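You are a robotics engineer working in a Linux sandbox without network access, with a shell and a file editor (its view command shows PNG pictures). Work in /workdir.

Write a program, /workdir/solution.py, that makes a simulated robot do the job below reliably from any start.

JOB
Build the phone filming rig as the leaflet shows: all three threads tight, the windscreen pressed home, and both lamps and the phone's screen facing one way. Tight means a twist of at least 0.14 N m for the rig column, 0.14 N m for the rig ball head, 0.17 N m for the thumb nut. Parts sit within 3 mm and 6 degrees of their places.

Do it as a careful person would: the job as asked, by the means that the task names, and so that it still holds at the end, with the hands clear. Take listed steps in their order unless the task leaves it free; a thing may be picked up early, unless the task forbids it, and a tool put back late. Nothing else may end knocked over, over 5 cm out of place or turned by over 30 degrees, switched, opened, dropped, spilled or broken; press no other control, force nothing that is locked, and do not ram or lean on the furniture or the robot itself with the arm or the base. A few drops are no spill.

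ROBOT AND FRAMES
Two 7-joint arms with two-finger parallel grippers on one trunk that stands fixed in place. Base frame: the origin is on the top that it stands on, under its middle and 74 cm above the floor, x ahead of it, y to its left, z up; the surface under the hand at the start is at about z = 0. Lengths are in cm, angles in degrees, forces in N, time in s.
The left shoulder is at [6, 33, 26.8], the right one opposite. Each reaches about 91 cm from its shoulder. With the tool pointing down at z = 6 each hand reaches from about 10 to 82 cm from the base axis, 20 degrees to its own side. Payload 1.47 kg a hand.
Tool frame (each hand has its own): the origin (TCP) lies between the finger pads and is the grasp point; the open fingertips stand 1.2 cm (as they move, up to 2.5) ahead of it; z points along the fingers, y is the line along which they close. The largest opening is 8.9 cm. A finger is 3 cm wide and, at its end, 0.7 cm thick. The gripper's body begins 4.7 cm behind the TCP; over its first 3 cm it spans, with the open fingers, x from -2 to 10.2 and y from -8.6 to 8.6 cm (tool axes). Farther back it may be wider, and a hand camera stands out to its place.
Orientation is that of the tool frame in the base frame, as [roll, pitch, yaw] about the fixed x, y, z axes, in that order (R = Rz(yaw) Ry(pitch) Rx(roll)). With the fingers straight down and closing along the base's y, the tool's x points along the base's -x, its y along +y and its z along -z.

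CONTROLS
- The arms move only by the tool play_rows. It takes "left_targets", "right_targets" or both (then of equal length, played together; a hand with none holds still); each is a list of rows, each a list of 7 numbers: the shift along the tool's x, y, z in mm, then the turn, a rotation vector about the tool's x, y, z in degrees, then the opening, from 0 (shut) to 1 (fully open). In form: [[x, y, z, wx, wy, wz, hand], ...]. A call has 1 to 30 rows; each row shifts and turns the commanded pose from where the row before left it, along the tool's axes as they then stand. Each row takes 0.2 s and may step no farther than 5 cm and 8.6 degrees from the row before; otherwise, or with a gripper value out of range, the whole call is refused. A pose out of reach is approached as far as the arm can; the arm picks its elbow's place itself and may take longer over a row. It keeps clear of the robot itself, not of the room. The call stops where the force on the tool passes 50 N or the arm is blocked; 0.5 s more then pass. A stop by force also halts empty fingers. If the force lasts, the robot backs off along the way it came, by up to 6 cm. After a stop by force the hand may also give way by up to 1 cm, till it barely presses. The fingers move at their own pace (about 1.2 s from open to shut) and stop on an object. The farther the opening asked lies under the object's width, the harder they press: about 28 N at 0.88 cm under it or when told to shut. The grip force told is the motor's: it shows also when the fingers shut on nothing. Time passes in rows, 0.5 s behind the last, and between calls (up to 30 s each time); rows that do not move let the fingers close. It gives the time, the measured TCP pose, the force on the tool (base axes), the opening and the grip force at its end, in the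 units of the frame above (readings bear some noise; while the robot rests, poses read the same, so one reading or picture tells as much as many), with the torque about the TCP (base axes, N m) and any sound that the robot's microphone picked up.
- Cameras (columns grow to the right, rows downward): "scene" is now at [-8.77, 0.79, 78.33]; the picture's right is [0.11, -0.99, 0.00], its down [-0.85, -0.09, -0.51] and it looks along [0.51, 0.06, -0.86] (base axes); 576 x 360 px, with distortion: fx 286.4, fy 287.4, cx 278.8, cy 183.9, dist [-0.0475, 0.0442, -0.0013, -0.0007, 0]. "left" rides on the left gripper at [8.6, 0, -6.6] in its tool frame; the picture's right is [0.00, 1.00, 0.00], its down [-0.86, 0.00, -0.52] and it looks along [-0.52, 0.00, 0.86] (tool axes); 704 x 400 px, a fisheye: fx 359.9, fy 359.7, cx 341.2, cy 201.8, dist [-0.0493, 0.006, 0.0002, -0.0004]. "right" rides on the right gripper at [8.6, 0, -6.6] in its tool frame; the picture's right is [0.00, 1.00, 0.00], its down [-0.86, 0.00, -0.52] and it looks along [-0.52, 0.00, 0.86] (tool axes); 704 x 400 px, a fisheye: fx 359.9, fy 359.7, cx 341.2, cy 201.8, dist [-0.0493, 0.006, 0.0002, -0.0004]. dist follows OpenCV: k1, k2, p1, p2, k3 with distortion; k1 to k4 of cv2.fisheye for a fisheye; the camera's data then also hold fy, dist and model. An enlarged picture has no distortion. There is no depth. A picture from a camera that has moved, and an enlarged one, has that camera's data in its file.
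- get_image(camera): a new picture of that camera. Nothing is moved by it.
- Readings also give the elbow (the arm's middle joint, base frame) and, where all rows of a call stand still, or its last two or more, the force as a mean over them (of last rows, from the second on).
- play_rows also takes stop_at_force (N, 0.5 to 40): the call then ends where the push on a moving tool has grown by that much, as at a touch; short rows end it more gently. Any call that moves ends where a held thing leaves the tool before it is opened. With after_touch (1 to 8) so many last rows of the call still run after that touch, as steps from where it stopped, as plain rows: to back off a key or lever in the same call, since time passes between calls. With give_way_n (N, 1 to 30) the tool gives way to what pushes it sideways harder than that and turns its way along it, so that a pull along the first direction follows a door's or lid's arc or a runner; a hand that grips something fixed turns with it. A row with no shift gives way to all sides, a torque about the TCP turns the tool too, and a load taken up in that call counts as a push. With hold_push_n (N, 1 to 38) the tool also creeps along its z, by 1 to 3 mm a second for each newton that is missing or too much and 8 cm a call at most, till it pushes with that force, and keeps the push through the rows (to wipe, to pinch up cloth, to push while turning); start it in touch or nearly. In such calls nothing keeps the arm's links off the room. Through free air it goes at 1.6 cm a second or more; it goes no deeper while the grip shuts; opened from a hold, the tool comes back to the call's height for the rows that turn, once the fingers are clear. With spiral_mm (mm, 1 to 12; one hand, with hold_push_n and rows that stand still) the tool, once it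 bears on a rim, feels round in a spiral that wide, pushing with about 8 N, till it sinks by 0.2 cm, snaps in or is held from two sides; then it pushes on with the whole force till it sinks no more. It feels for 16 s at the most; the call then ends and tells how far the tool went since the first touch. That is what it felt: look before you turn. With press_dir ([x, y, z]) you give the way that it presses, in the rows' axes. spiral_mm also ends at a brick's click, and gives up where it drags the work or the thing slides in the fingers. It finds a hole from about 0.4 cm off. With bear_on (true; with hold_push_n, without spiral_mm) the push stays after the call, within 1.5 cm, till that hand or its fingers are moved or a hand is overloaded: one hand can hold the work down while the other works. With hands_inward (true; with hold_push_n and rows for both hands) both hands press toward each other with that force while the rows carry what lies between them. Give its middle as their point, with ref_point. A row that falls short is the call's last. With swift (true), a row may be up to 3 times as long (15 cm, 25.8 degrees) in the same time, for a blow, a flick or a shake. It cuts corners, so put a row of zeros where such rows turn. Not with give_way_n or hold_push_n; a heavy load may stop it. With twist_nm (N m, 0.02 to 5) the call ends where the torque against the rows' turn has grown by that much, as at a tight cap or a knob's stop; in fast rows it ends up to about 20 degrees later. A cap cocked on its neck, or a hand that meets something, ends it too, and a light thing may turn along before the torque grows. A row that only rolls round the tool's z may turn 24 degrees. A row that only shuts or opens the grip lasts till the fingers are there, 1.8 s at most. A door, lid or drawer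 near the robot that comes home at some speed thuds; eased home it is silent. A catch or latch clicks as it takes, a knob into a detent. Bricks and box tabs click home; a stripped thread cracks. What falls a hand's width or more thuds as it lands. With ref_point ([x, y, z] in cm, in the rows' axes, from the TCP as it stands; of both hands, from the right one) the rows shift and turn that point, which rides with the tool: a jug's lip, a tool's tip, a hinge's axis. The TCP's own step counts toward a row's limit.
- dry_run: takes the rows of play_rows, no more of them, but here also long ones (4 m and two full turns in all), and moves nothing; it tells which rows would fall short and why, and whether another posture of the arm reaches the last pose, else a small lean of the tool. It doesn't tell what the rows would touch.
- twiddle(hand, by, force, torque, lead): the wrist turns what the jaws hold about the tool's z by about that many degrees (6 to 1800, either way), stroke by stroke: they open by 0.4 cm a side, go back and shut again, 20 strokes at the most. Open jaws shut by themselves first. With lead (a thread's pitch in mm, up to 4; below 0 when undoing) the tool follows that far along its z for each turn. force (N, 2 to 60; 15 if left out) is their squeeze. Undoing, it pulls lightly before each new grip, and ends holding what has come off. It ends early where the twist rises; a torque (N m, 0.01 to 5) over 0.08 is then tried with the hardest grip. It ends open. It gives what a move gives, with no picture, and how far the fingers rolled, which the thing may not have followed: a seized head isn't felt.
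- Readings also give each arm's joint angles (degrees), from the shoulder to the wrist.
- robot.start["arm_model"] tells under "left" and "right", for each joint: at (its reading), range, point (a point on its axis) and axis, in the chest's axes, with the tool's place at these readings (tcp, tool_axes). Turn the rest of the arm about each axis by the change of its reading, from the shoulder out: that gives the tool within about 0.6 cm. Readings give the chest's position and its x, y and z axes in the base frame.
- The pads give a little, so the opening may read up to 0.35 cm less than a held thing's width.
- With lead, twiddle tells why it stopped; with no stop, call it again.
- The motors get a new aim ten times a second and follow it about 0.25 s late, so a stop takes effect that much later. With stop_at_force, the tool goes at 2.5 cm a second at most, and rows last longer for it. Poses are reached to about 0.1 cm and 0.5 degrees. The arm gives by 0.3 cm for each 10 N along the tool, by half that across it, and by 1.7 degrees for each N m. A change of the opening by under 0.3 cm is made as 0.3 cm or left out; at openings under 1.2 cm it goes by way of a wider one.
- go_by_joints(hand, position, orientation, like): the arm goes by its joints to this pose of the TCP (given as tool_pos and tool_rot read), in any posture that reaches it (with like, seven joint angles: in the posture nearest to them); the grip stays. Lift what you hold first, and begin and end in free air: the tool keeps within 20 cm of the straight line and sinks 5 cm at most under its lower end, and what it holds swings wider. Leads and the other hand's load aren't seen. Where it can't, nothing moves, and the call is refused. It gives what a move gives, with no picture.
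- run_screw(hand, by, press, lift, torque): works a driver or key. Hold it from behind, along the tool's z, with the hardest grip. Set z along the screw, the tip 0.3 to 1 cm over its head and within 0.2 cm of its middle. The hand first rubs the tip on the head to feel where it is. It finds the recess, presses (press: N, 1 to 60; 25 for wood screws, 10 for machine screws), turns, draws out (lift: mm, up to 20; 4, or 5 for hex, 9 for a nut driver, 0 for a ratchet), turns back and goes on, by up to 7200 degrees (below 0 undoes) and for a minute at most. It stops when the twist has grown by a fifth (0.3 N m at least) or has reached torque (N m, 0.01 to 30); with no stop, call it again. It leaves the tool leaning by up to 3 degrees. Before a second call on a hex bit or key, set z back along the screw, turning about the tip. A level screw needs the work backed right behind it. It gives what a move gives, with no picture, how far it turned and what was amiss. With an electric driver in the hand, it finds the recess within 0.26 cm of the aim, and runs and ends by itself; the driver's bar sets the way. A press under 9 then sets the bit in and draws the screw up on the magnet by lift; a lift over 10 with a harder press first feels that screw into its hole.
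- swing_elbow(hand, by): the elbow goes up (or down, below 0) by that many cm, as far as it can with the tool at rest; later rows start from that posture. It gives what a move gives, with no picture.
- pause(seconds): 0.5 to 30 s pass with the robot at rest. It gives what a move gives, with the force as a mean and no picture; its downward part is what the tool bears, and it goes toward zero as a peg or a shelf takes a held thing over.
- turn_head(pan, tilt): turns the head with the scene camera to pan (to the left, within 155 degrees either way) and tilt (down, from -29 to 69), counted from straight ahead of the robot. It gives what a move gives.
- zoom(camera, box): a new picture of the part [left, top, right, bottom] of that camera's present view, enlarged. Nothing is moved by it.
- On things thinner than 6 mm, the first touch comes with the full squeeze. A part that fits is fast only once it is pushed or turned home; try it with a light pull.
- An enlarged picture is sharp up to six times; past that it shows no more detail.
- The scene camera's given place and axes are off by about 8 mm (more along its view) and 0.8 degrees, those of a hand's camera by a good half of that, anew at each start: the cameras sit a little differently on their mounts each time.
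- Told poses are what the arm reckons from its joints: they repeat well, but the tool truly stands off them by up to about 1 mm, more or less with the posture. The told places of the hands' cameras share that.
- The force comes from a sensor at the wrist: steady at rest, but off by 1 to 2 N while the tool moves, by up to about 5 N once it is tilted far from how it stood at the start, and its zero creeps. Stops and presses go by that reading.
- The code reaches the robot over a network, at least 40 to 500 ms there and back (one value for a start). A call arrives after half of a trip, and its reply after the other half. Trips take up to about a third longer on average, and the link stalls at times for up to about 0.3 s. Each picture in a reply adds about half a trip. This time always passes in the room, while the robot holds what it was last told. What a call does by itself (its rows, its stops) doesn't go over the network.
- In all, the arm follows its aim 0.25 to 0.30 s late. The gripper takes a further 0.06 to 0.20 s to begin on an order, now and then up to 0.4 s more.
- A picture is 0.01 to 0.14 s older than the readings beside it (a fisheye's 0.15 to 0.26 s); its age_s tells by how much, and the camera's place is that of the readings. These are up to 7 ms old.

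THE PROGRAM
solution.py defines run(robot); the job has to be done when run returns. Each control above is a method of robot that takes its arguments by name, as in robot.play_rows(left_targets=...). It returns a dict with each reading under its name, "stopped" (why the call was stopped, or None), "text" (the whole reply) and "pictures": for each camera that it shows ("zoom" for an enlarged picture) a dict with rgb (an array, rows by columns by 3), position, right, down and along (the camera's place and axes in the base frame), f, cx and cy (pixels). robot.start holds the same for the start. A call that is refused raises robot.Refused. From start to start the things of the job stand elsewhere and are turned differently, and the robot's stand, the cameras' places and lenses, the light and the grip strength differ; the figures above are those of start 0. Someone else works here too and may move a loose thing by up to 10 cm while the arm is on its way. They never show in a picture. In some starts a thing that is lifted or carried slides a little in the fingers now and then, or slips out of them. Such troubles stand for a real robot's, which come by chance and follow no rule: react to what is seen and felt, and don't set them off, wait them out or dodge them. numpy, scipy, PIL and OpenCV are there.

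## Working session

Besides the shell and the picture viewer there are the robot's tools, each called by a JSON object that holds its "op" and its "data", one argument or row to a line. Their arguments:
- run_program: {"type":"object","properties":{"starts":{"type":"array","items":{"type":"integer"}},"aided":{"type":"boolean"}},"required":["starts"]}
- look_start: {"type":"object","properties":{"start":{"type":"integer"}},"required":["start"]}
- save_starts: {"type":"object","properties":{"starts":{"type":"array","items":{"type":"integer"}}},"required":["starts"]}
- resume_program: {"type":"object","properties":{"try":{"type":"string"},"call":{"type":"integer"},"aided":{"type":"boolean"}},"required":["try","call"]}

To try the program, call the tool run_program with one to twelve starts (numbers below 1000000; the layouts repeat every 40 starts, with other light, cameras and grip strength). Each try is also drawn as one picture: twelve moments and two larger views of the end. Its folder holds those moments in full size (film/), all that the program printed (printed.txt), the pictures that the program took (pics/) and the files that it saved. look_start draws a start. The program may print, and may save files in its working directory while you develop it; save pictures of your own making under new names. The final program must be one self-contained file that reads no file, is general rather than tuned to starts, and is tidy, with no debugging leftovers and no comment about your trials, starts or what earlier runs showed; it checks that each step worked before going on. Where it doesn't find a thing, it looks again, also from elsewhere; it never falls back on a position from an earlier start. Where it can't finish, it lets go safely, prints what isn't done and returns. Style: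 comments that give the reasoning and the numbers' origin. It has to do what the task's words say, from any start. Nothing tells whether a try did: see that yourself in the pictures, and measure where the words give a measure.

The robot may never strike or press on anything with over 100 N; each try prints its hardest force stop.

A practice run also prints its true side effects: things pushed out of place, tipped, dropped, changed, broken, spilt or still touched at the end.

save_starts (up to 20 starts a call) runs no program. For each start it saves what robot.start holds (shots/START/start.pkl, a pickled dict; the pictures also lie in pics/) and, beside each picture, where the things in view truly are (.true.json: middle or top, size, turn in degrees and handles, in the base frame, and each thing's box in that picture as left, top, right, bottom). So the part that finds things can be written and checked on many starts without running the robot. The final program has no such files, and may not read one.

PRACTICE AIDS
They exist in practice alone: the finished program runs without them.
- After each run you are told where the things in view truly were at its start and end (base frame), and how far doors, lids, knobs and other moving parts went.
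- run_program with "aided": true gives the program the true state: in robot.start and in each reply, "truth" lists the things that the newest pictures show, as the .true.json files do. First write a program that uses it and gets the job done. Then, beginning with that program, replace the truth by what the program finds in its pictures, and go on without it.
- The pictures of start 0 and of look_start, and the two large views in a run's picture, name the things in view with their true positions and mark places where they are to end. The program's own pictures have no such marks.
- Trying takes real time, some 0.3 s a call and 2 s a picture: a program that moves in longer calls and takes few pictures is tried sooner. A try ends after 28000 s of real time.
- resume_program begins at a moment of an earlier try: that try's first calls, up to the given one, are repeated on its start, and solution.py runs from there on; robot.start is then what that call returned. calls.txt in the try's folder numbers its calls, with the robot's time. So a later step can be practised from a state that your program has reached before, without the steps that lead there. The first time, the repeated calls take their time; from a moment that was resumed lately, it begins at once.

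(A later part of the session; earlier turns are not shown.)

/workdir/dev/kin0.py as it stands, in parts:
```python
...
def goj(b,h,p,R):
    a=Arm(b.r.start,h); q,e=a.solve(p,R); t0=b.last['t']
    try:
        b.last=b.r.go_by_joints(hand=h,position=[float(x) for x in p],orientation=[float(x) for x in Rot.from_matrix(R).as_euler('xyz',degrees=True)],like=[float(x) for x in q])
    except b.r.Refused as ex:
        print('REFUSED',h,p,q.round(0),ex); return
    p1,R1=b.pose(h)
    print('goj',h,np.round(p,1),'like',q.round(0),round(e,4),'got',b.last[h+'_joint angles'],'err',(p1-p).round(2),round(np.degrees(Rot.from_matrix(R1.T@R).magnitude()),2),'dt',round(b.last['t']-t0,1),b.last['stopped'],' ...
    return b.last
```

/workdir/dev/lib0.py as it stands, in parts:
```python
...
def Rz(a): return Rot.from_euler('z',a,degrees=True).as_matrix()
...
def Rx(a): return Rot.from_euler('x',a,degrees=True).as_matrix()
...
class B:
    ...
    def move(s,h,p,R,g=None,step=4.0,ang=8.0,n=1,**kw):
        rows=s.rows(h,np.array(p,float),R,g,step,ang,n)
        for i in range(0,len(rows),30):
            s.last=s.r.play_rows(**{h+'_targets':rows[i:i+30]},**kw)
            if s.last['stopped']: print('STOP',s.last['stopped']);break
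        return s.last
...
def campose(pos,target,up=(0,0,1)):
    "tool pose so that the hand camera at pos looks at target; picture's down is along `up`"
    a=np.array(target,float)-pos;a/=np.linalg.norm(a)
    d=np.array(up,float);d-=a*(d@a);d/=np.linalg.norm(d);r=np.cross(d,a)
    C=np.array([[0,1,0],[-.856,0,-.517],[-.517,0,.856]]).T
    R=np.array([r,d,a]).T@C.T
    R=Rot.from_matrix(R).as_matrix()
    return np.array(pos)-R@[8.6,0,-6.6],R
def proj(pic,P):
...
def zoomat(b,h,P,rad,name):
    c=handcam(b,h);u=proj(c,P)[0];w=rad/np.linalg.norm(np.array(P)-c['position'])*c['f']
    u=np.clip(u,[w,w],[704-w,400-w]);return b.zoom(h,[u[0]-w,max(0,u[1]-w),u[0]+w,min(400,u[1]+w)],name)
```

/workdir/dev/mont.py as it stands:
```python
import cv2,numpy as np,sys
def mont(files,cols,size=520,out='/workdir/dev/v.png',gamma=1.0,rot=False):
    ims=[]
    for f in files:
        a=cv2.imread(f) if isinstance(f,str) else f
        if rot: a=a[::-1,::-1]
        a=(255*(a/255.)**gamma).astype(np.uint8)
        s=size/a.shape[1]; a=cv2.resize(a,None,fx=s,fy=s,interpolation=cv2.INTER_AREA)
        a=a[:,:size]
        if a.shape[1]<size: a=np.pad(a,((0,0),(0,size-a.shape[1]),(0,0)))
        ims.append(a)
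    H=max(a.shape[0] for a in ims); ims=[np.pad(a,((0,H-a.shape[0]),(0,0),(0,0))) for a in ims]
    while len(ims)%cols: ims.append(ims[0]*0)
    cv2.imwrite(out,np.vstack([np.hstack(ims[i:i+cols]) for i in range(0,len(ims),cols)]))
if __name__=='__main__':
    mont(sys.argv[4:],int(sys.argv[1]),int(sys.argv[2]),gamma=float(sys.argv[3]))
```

View /workdir/dev/v1.png

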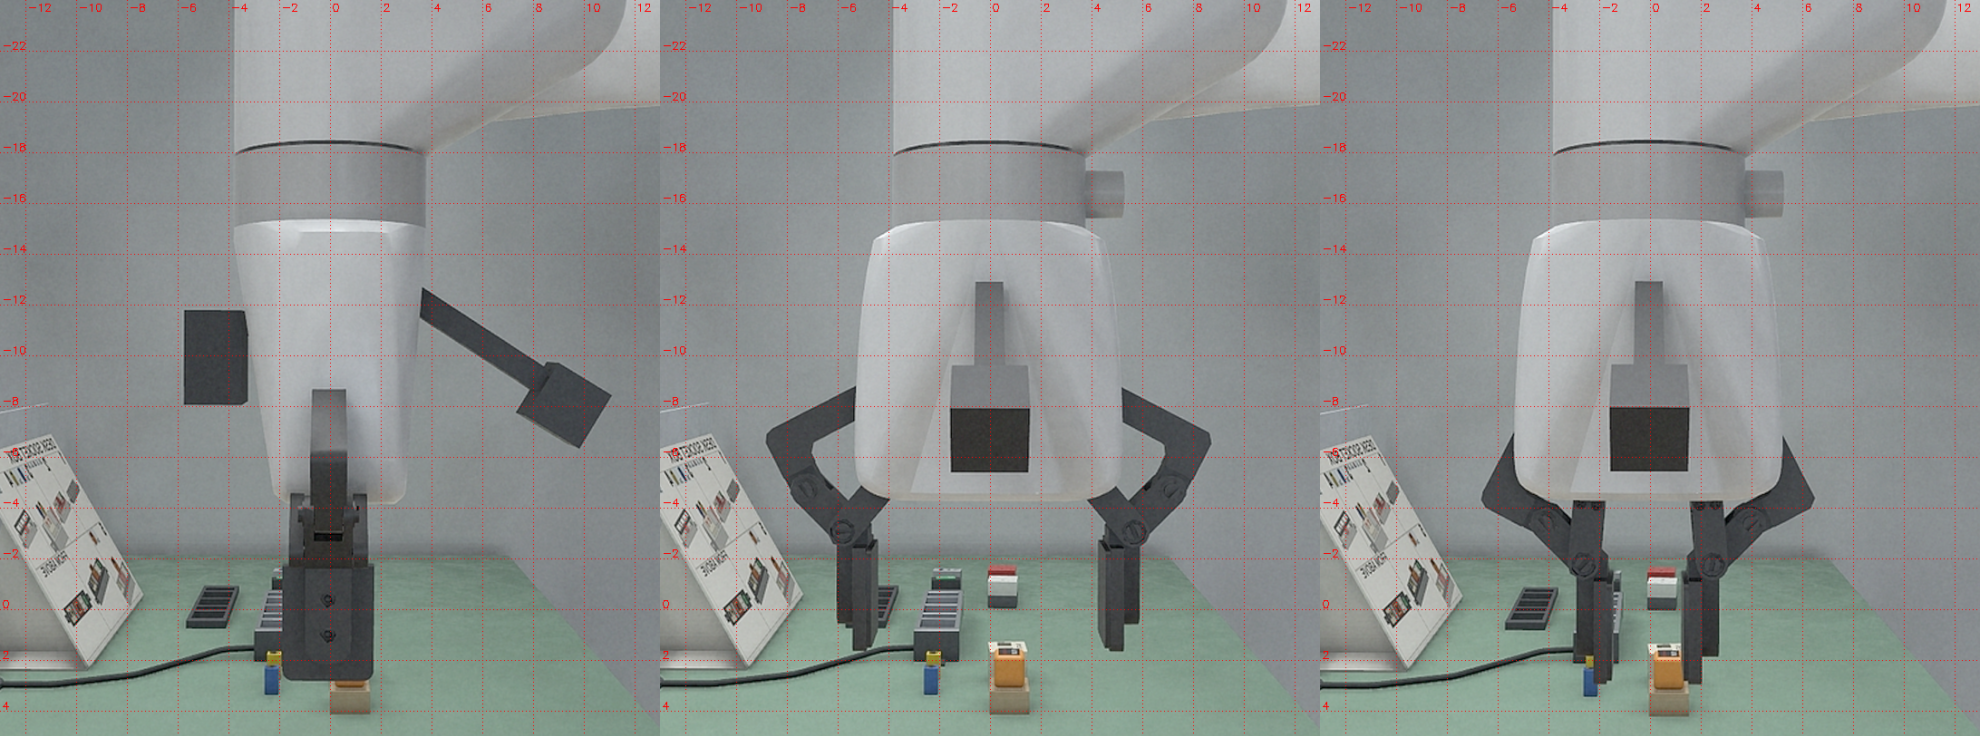

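View /workdir/dev/v.png

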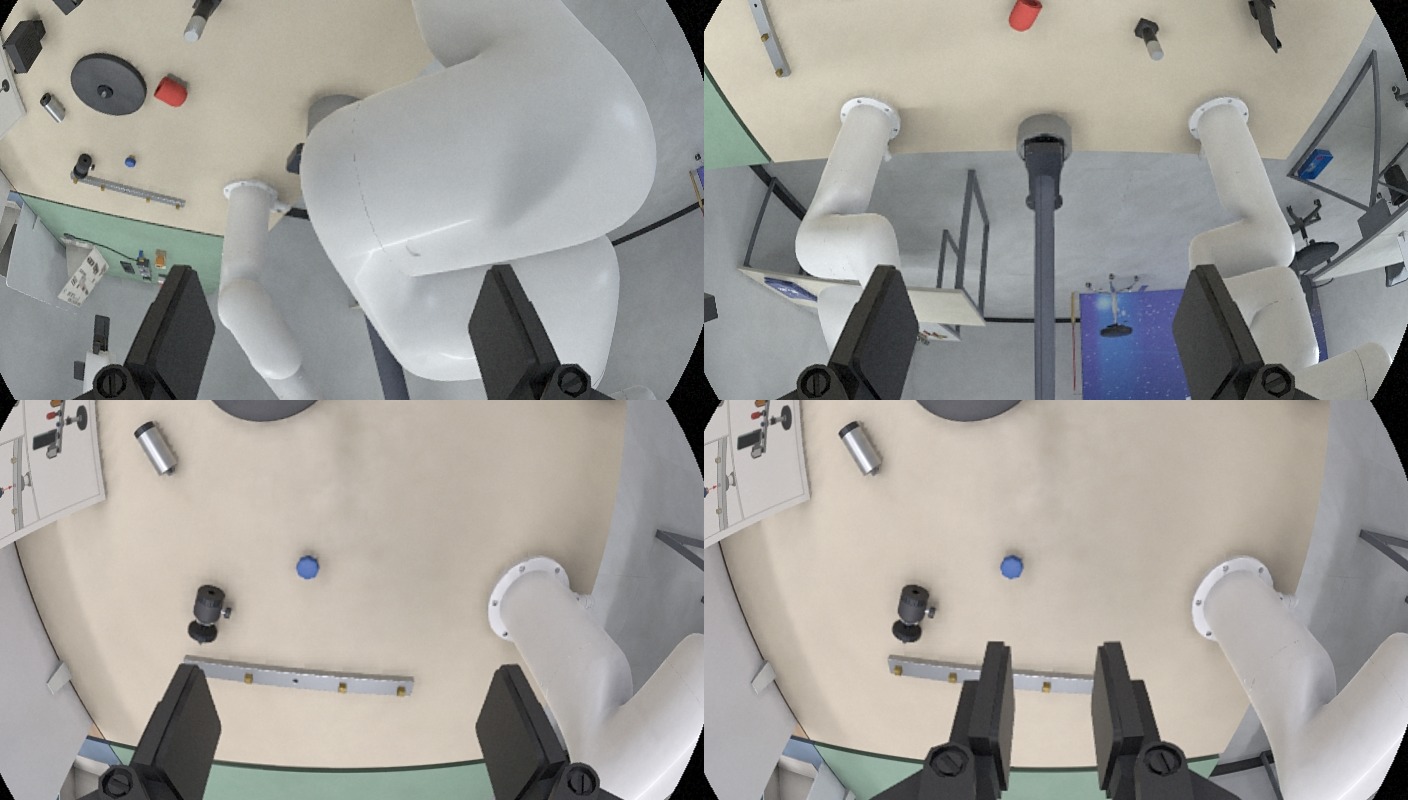

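```bash
cd /workdir
mkdir -p src; cat > src/00_head.py <<'E'
"""Builds the phone filming rig of the leaflet.

Every part has a small solid model.  The hand cameras are calibrated on the rig's base, the parts are
found by matching the models' outlines, and each part is measured again just before it is gripped,
in the fingers above its place, and once it has been let go.  Lengths are in cm, angles in degrees.
"""
import itertools
import math

import cv2
import numpy as np
from scipy.spatial import ConvexHull
from scipy.spatial.transform import Rotation

UP = np.array([0.0, 0.0, 1.0])


# ---------------------------------------------------------------- poses, as 4 x 4 matrices

def pose(p=(0, 0, 0), R=None):
    T = np.eye(4)
    T[:3, 3] = p
    if R is not None:
        T[:3, :3] = R
    return T


def shift(x=0.0, y=0.0, z=0.0):
    return pose((x, y, z))


def turn(axis, degrees):
    """A turn about 'x', 'y', 'z' or a vector."""
    a = np.eye(3)["xyz".index(axis)] if isinstance(axis, str) else unit(axis)
    return pose(R=Rotation.from_rotvec(a * degrees, degrees=True).as_matrix())


def inv(T):
    return pose(-T[:3, :3].T @ T[:3, 3], T[:3, :3].T)


def apply(T, points):
    return np.asarray(points, float) @ T[:3, :3].T + T[:3, 3]


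def unit(v):
    v = np.asarray(v, float)
    return v / np.maximum(np.linalg.norm(v, axis=-1, keepdims=True), 1e-12)


def twist_pose(v):
    """The pose for a shift and a rotation vector (radians)."""
    return pose(v[:3], Rotation.from_rotvec(v[3:]).as_matrix())


def pose_twist(T):
    return np.concatenate([T[:3, 3], Rotation.from_matrix(T[:3, :3]).as_rotvec()])


def apart(A, B):
    """Distance and angle between two poses."""
    v = pose_twist(inv(A) @ B)
    return np.linalg.norm(v[:3]), math.degrees(np.linalg.norm(v[3:]))


def lean(T):
    """Angle between a pose's z axis and the vertical."""
    return math.degrees(math.acos(np.clip(T[2, 2], -1, 1)))


def heading(v):
    return math.degrees(math.atan2(v[1], v[0]))


def wrap(degrees, period=360.0):
    return (degrees + period / 2) % period - period / 2


def upright(T):
    """The pose turned the shortest way, about its origin, till its z axis is vertical."""
    axis = np.cross(T[:3, 2], UP)
    if np.linalg.norm(axis) < 1e-9:
        axis = T[:3, 0]
    return pose(T[:3, 3], turn(axis, lean(T))[:3, :3] @ T[:3, :3])


# Fingers down and closing along y, with the hand's camera on the +x side.
DOWN = turn("x", 180)
E
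cat > src/10_shape.py <<'E'


# ---------------------------------------------------------------- solid models

def box(x, y, z, bevel=0.0):
    """Corners of a box.  Each extent is (low, high) or a half width; edges may be bevelled."""
    lo, hi = np.array([e if np.ndim(e) else (-e, e) for e in (x, y, z)], float).T
    signs = np.array(list(itertools.product((-1, 1), repeat=3)))
    inner = (lo + hi) / 2 + signs * ((hi - lo) / 2 - bevel)
    if not bevel:
        return inner
    ways = unit([w for w in itertools.product((0, 1), repeat=3) if 0 < sum(w) < 3])
    return np.concatenate([inner + signs * w * bevel for w in ways])


def lathe(*profile, sides=32):
    """Corners of a body of revolution about z, from (z, radius) pairs."""
    a = np.arange(sides) * 2 * np.pi / sides
    grow = 2 / (1 + np.cos(np.pi / sides))  # the polygon then has the circle's mean radius
    return np.concatenate([np.c_[r * grow * np.cos(a), r * grow * np.sin(a), np.full(sides, z)]
                           for z, r in profile])


class Shape:
    """A union of convex pieces, each given as (colour, corners)."""

    def __init__(self, *pieces):
        self.colours = [colour for colour, _ in pieces]
        self.corners = [np.asarray(c, float) for _, c in pieces]
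        self.all_corners = np.concatenate(self.corners)
        self.planes, self.balls, self.triangles = [], [], []
        ends, faces, owner = [], [], []
        for k, c in enumerate(self.corners):
            hull = ConvexHull(c)
            self.planes.append(np.unique(hull.equations.round(5), axis=0))
            middle = (c.min(0) + c.max(0)) / 2
            self.balls.append((middle, np.linalg.norm(c - middle, axis=1).max()))
            self.triangles.append(c[hull.simplices])
            for v in range(3):
                other = hull.neighbors[:, v]
                bent = (hull.equations[:, :3] * hull.equations[other, :3]).sum(1) < 0.99999
                keep = bent & (np.arange(len(other)) < other)
                ends.append(c[np.delete(hull.simplices, v, 1)[keep]])
                faces.append(np.stack([hull.equations[keep], hull.equations[other[keep]]], 1))
                owner.append(np.full(keep.sum(), k))
        self.ends, self.faces, self.owner = map(np.concatenate, (ends, faces, owner))
        self.sharp = (self.faces[:, 0, :3] * self.faces[:, 1, :3]).sum(1) < 0.5
        self.middle = (self.all_corners.min(0) + self.all_corners.max(0)) / 2
        self.radius = np.linalg.norm(self.all_corners - self.middle, axis=1).max()
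        self._cloud = None

    def cloud(self):
        """Points on the surface, close enough together that no finger fits between them."""
        if self._cloud is None:
            gap = 0.5 if self.radius < 20 else 1.5
            points = []
            for a, b, c in np.concatenate(self.triangles):
                n = int(max(np.linalg.norm(b - a), np.linalg.norm(c - a)) / gap) + 1
                i, j = np.nonzero(np.add.outer(np.arange(n + 1), np.arange(n + 1)) <= n)
                points.append(a + np.outer(i / n, b - a) + np.outer(j / n, c - a))
            points = np.concatenate([self.all_corners] + points)
            self._cloud = points[np.unique((points / gap).round(), axis=0, return_index=True)[1]]
        return self._cloud

    def contour(self, eye, gap, creases):
        """Points, directions and pieces of the edges that an eye would see on each piece alone."""
        front = self.faces[..., :3] @ eye + self.faces[..., 3] > 0
        rim = front[:, 0] != front[:, 1]
        use = rim | (front.all(1) & self.sharp & creases)
        a, b = self.ends[use, 0], self.ends[use, 1]
        seen = np.linalg.norm(np.cross(b - a, unit(a - eye)), axis=1)
        total = np.concatenate([[0], np.cumsum(seen)])
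        at = np.arange(gap / 2, total[-1], gap)
        k = np.searchsorted(total, at) - 1
        points = a[k] + (b - a)[k] * ((at - total[k]) / seen[k])[:, None]
        return points, unit(b - a)[k], self.owner[use][k], rim[use][k]

    def cast(self, eye, rays):
        """How far each ray runs to the shape (inf for a miss), and which piece it meets."""
        depth, piece = np.full(len(rays), np.inf), np.full(len(rays), -1)
        for k, (planes, (middle, radius)) in enumerate(zip(self.planes, self.balls)):
            to = middle - eye
            near = np.nonzero(to @ to - np.maximum(rays @ to, 0) ** 2 < radius ** 2)[0]
            if not len(near):
                continue
            slope = rays[near] @ planes[:, :3].T
            t = -(planes[:, :3] @ eye + planes[:, 3]) / np.where(abs(slope) < 1e-12, 1e-12, slope)
            enter = np.where(slope < 0, t, -np.inf).max(1)
            leave = np.where(slope < 0, np.inf, t).min(1)
            hit = (enter < leave) & (enter > 0) & (enter < depth[near] - 1e-4)
            depth[near[hit]], piece[near[hit]] = enter[hit], k
        return depth, piece
E
cat > dev/exp_present.py <<'E'
def grab(b,h,p,R,w0,hover=24):
    goj(b,h,[p[0],p[1],hover],R); b.g[h]=w0/8.9
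    b.move(h,[p[0],p[1],p[2]+3],R,w0/8.9); b.move(h,p,R,step=1)
    b.g[h]=0; b.last=b.r.play_rows(**{h+'_targets':[[0,0,0,0,0,0,0]]}); b.last=b.r.pause(seconds=.5)
    print('grab',b.last[h+'_width'],b.last[h+'_grip_force'],b.last[h+'_ft_force'])
    b.move(h,[p[0],p[1],hover+4],R); b.last=b.r.pause(seconds=1); print('  lifted',b.last[h+'_width'],b.last[h+'_ft_force'],b.last[h+'_wrist_torque'])
def back(b,h,p,R,w0,hover=24):
    goj(b,h,[p[0],p[1],hover+4],R)
    b.move(h,[p[0],p[1],p[2]+3],R); b.move(h,np.array(p)+[0,0,.1],R,step=.5)
    b.g[h]=w0/8.9; b.last=b.r.play_rows(**{h+'_targets':[[0,0,0,0,0,0,w0/8.9]]})
    b.move(h,[p[0],p[1],hover+4],R)
def run(robot):
    b=B(robot); T={}
    for t in robot.start['truth']: T[t['name']+('2' if t['name'] in T else '')]=t
    for h,o,sg,items in (('right','left',1,(('video lamp',7.3,90,7.4,4.5),('rig microphone',8.0,0,4,4.5),('phone cradle',7.8,0,3.5,4.5),('white lamp filter',9.3,0,2.5,5.5),('teal phone',15.8,0,3,8))),('left','right',-1,(('thumb nut',3.4,0,4.5,2.3),('cross bar',2.8,0,5,2)))):
        p,R=campose(np.array([32.,sg*22,36.]),[32,-sg*5,36],up=(0,0,1)); goj(b,o,p,R)
        for n,z,dy,w0,dz in items:
            t=T[n]; P=[*t['centre'][:2],z]; Rg=Rz(t['yaw']+dy)@DOWN
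            if n=='phone cradle': P=list(np.array(P)+Rz(t['yaw'])@[0,.5,0])
            if n=='cross bar': P=list(np.array(P)+Rz(t['yaw'])@[0,0,0])
            grab(b,h,P,Rg,w0)
            for k,Rv in enumerate((Rz(90)@DOWN,Rz(0)@DOWN,Rx(sg*75)@Rz(0)@DOWN)):
                if n=='cross bar' and k==0: continue
                c=np.array([32,-sg*5,36.])
                goj(b,h,c-Rv[:,2]*dz,Rv); robot.pause(seconds=.5)
                nm=n.split()[-1]+str(k)
                zoomat(b,o,c,dz+.5 if n!='cross bar' else 9,nm); pickle.dump(b.pose(h),open(nm+'_T.pkl','wb'))
                if k==1: zoomat(b,h,c,8,nm+'own')
            back(b,h,P,Rg,w0)
        goj(b,h,[25,-sg*45,38],Rz(180)@DOWN)
E
cat dev/lib0.py dev/kin0.py dev/exp_present.py | sed "s/^    print('goj'/    if b.last['stopped']: print('goj'/" > solution.py
cat > dev/short.py <<'E'
E
```

```text
(no output)
```

{"op": "run_program", "data": {
  "starts": [0],
  "aided": true
}}

```text
start 0: the program ran to its end; ended at 272 s after 155 calls; force stops 0; side effects: none; picture: runs/009_start0/film.png
truly, at the start (base frame, cm): cross bar middle [36.6, 45.3, 1.2], turned 174.0 degrees; video lamp middle [40.8, -16.7, 3.4], turned -48.0 degrees; white lamp filter middle [37.0, -29.0, 4.8], turned -90.0 degrees; video lamp middle [50.4, -5.0, 3.4], turned 101.0 degrees; orange lamp filter middle [41.0, -29.0, 4.8], turned -90.0 degrees; phone cradle middle [31.1, -31.3, 3.5], turned 33.0 degrees; teal phone middle [45.5, -29.0, 8.0], turned -90.0 degrees; rig microphone middle [23.9, -14.5, 3.8], turned 164.0 degrees; rig column middle [50.0, 14.0, 1.2], turned -153.0 degrees; rig ball head middle [46.7, 35.0, 1.9], turned 157.0 degrees; thumb nut middle [34.0, 28.3, 1.1], turned -29.0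 degrees; foam windscreen middle [26.0, 2.8, 1.7], turned 155.0 degrees; leaflet middle [68.6, -2.3, 13.3], turned -90.0 degrees; weighted rig base middle [37.5, 5.5, 1.4], turned -90.0 degrees
truly, at the end (base frame, cm): cross bar middle [36.8, 45.3, 1.2], turned 174.0 degrees; video lamp middle [40.7, -16.8, 3.4], turned -48.0 degrees; white lamp filter middle [37.3, -29.0, 4.8], turned -90.0 degrees; video lamp middle [50.4, -5.0, 3.4], turned 101.0 degrees; orange lamp filter middle [41.0, -29.0, 4.8], turned -90.0 degrees; phone cradle middle [31.2, -31.5, 3.5], turned 33.0 degrees; teal phone middle [45.5, -29.0, 8.0], turned -90.0 degrees; rig microphone middle [23.9, -14.5, 3.8], turned 164.0 degrees; rig column middle [50.0, 14.0, 1.2], turned -153.0 degrees; rig ball head middle [46.7, 35.0, 1.9], turned 157.0 degrees; thumb nut middle [34.2, 28.3, 1.1], turned -29.0 degrees; foam windscreen middle [26.0, 2.8, 1.7], turned 155.0 degrees; weighted rig base middle [37.5, 5.5, 1.4], turned -90.0 degrees
grab 5.8 27.6 [0.1, -0.3, 0.2]
  lifted 5.8 [0.3, -0.1, -0.8] [0.01, 0.04, -0.01]
REFUSED right [32.         -9.34666622 37.1646857 ] [  9. -42.  -5. 155.  75.  79. 160.] it found no way there; nothing moved
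grab 1.88 27.4 [-0.1, -0.1, 0.1]
  lifted 1.88 [0.2, 0.2, -0.2] [-0.04, 0.03, 0.0]
REFUSED right [32.         -9.34666622 37.1646857 ] [  9. -42.  -5. 155.  75.  79. 160.] it found no way there; nothing moved
grab 0.4 26.0 [0.1, 0.0, 0.6]
  lifted 0.4 [0.3, -0.3, -0.3] [0.03, 0.05, 0.0]
REFUSED right [32.         -9.34666622 37.1646857 ] [  9. -42.  -5. 155.  75.  79. 160.] it found no way there; nothing moved
grab 0.28 24.1 [0.1, 0.1, 0.4]
  lifted 0.32 [0.2, 0.2, 0.1] [-0.04, 0.04, -0.01]
REFUSED right [ 32.         -10.31259204  37.42350475] [  6. -42.  -5. 154.  74.  81. 159.] it found no way there; nothing moved
grab 0.84 28.2 [0.0, -0.2, 0.4]
  lifted 0.84 [0.3, -0.3, -1.7] [0.05, 0.04, -0.01]
REFUSED right [ 32.         -12.72740661  38.07055236] [ -2. -42.  -5. 153.  71.  88. 159.] it found no way there; nothing moved
grab 2.44 28.1 [-0.2, 0.1, 0.0]
  lifted 2.44 [-0.3, 0.0, 0.1] [0.01, -0.04, 0.01]
REFUSED left [32.         7.2216294 36.5952838] [ 15. -41.  -5. 155.  77.  73. 159.] it found no way there; nothing moved
grab 2.8 28.3 [-0.6, -0.3, 0.0]
  lifted 2.8 [-0.2, 0.1, -2.2] [-0.01, -0.02, 0.01]
REFUSED left [32.          6.93185165 36.51763809] [ 16. -41.  -5. 155.  78.  72. 159.] it found no way there; nothing moved
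```

```bash
cd /workdir; cat > dev/grid2.py <<'E'
import sys; sys.path.insert(0,'dev')
from lib0 import *
from mont import mont
d='runs/009_start0/'
ims=[]
for n,top,half in [a.split(',') for a in sys.argv[1:]]:
    top=float(top);half=float(half)
    pic=pickle.load(open(d+f'{n}.pkl','rb')); p,R=pickle.load(open(d+f'{n}_T.pkl','rb'))
    S=600/(2*half)
    u,v=np.meshgrid(np.arange(600)/S-half,np.arange(600)/S+top)
    L=np.stack([u,0*u,v],-1) if n[-1]=='1' else np.stack([0*u,u,v],-1)
    uv=proj(pic,L.reshape(-1,3)@R.T+p).reshape(*u.shape,2).astype(np.float32)
    im=cv2.remap(pic['rgb'][...,::-1].copy(),uv[...,0],uv[...,1],cv2.INTER_CUBIC); im=(255*(im/255)**.6).astype(np.uint8)
    for k in range(-int(half),int(half)+1):
        x=min(599,int((k+half)*S)); im[::5,x]=(0,0,255); cv2.putText(im,str(k),(x+2,12),0,.4,(0,0,255))
    for k in range(int(top)+1,int(top+2*half)):
        y=int((k-top)*S); im[y,::5]=(0,0,255); cv2.putText(im,str(k),(2,y-2),0,.4,(0,0,255))
    ims.append(im)
mont(ims,3,600)
E
python3 dev/grid2.py lamp0,-0.5,4.5 lamp1,-0.5,4.5 microphone0,-0.5,4.5 cradle0,-0.5,4.5 cradle1,-0.5,4.5 filter1,0,4.5
```

```text
(no output)
```

View /workdir/dev/v.png

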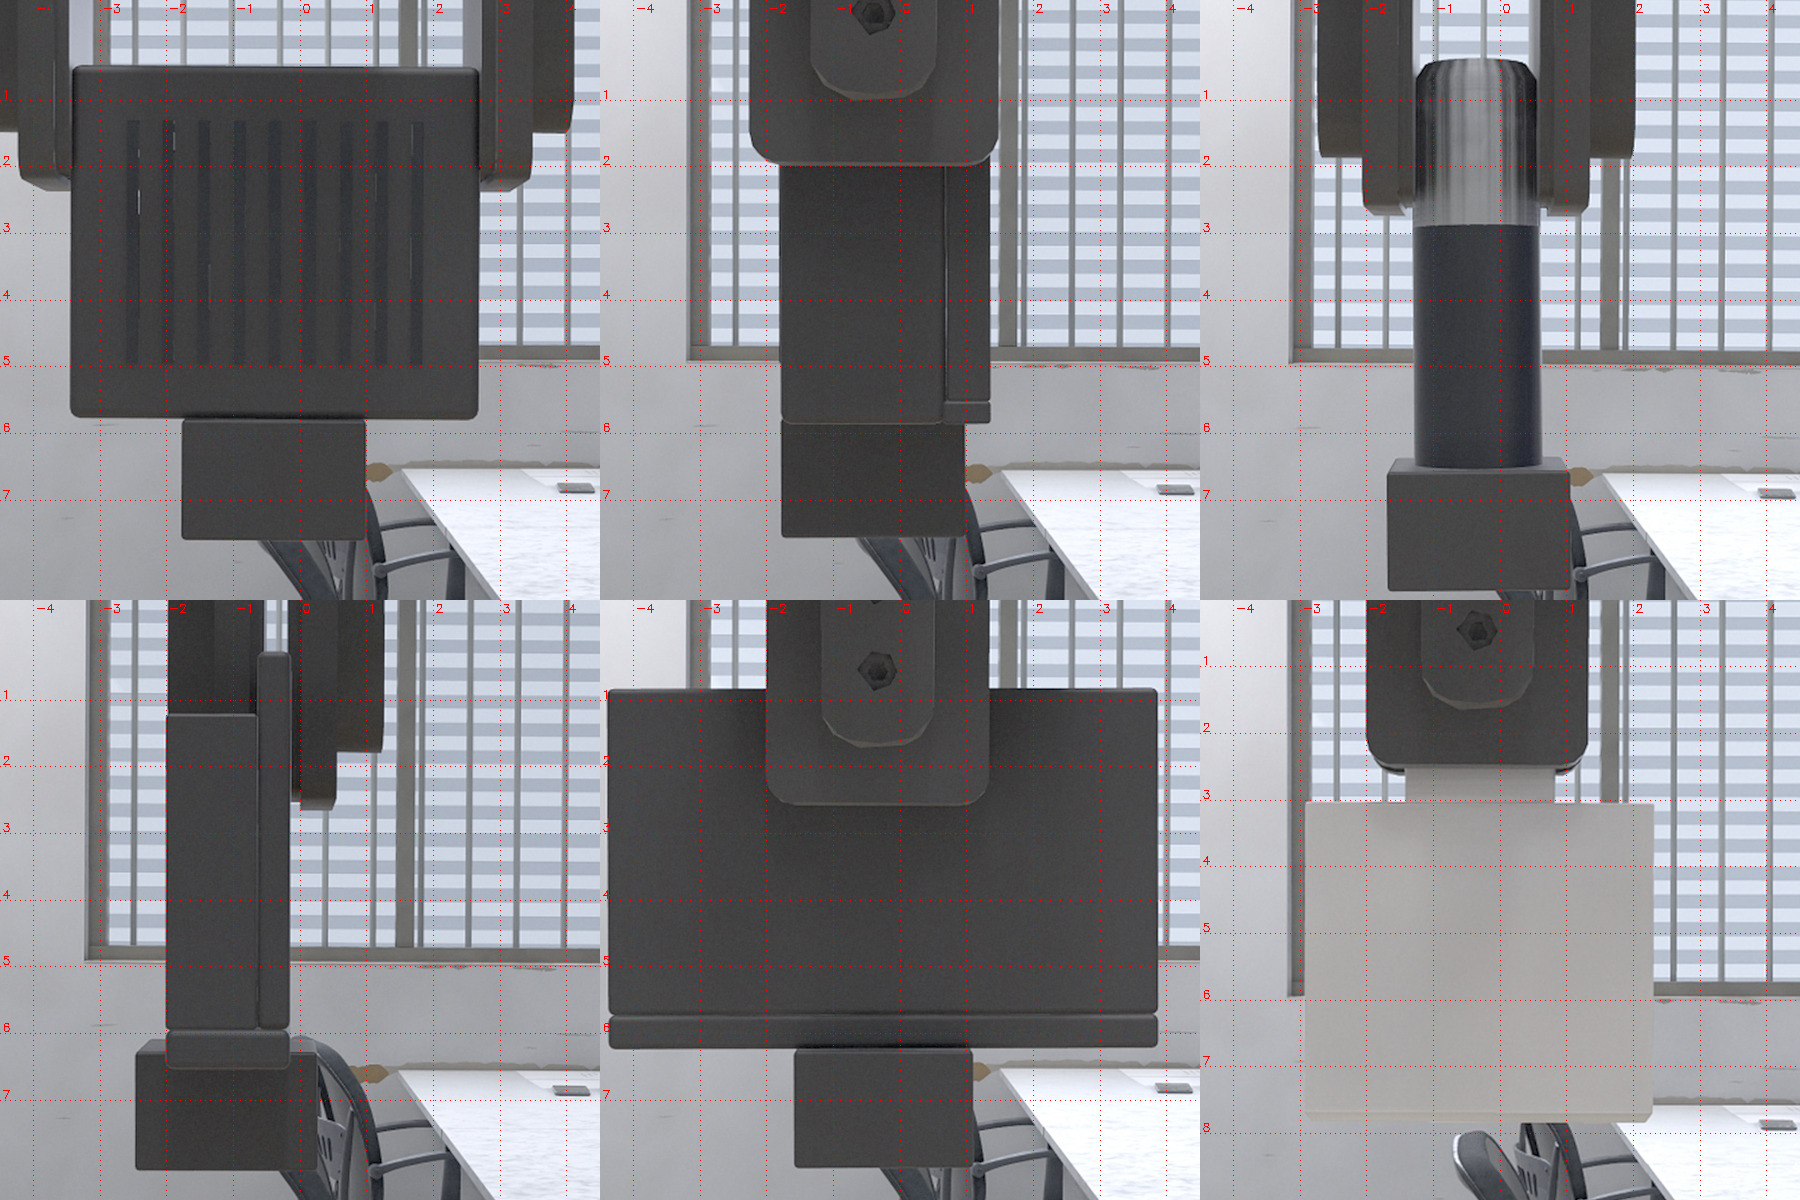

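```bash
cd /workdir; python3 dev/grid2.py nut0,0.5,2 phone1,0,8 bar1,-1,4 ; cp dev/v.png dev/v1.png; d=runs/009_start0; python3 dev/mont.py 3 600 0.6 $d/lamp1own.png $d/cradle1own.png $d/filter1own.png; python3 -c "
import cv2,numpy as np
cv2.imwrite('dev/v.png',np.vstack([cv2.imread('dev/v1.png'),cv2.imread('dev/v.png')]))"
```

```text
(no output)
```

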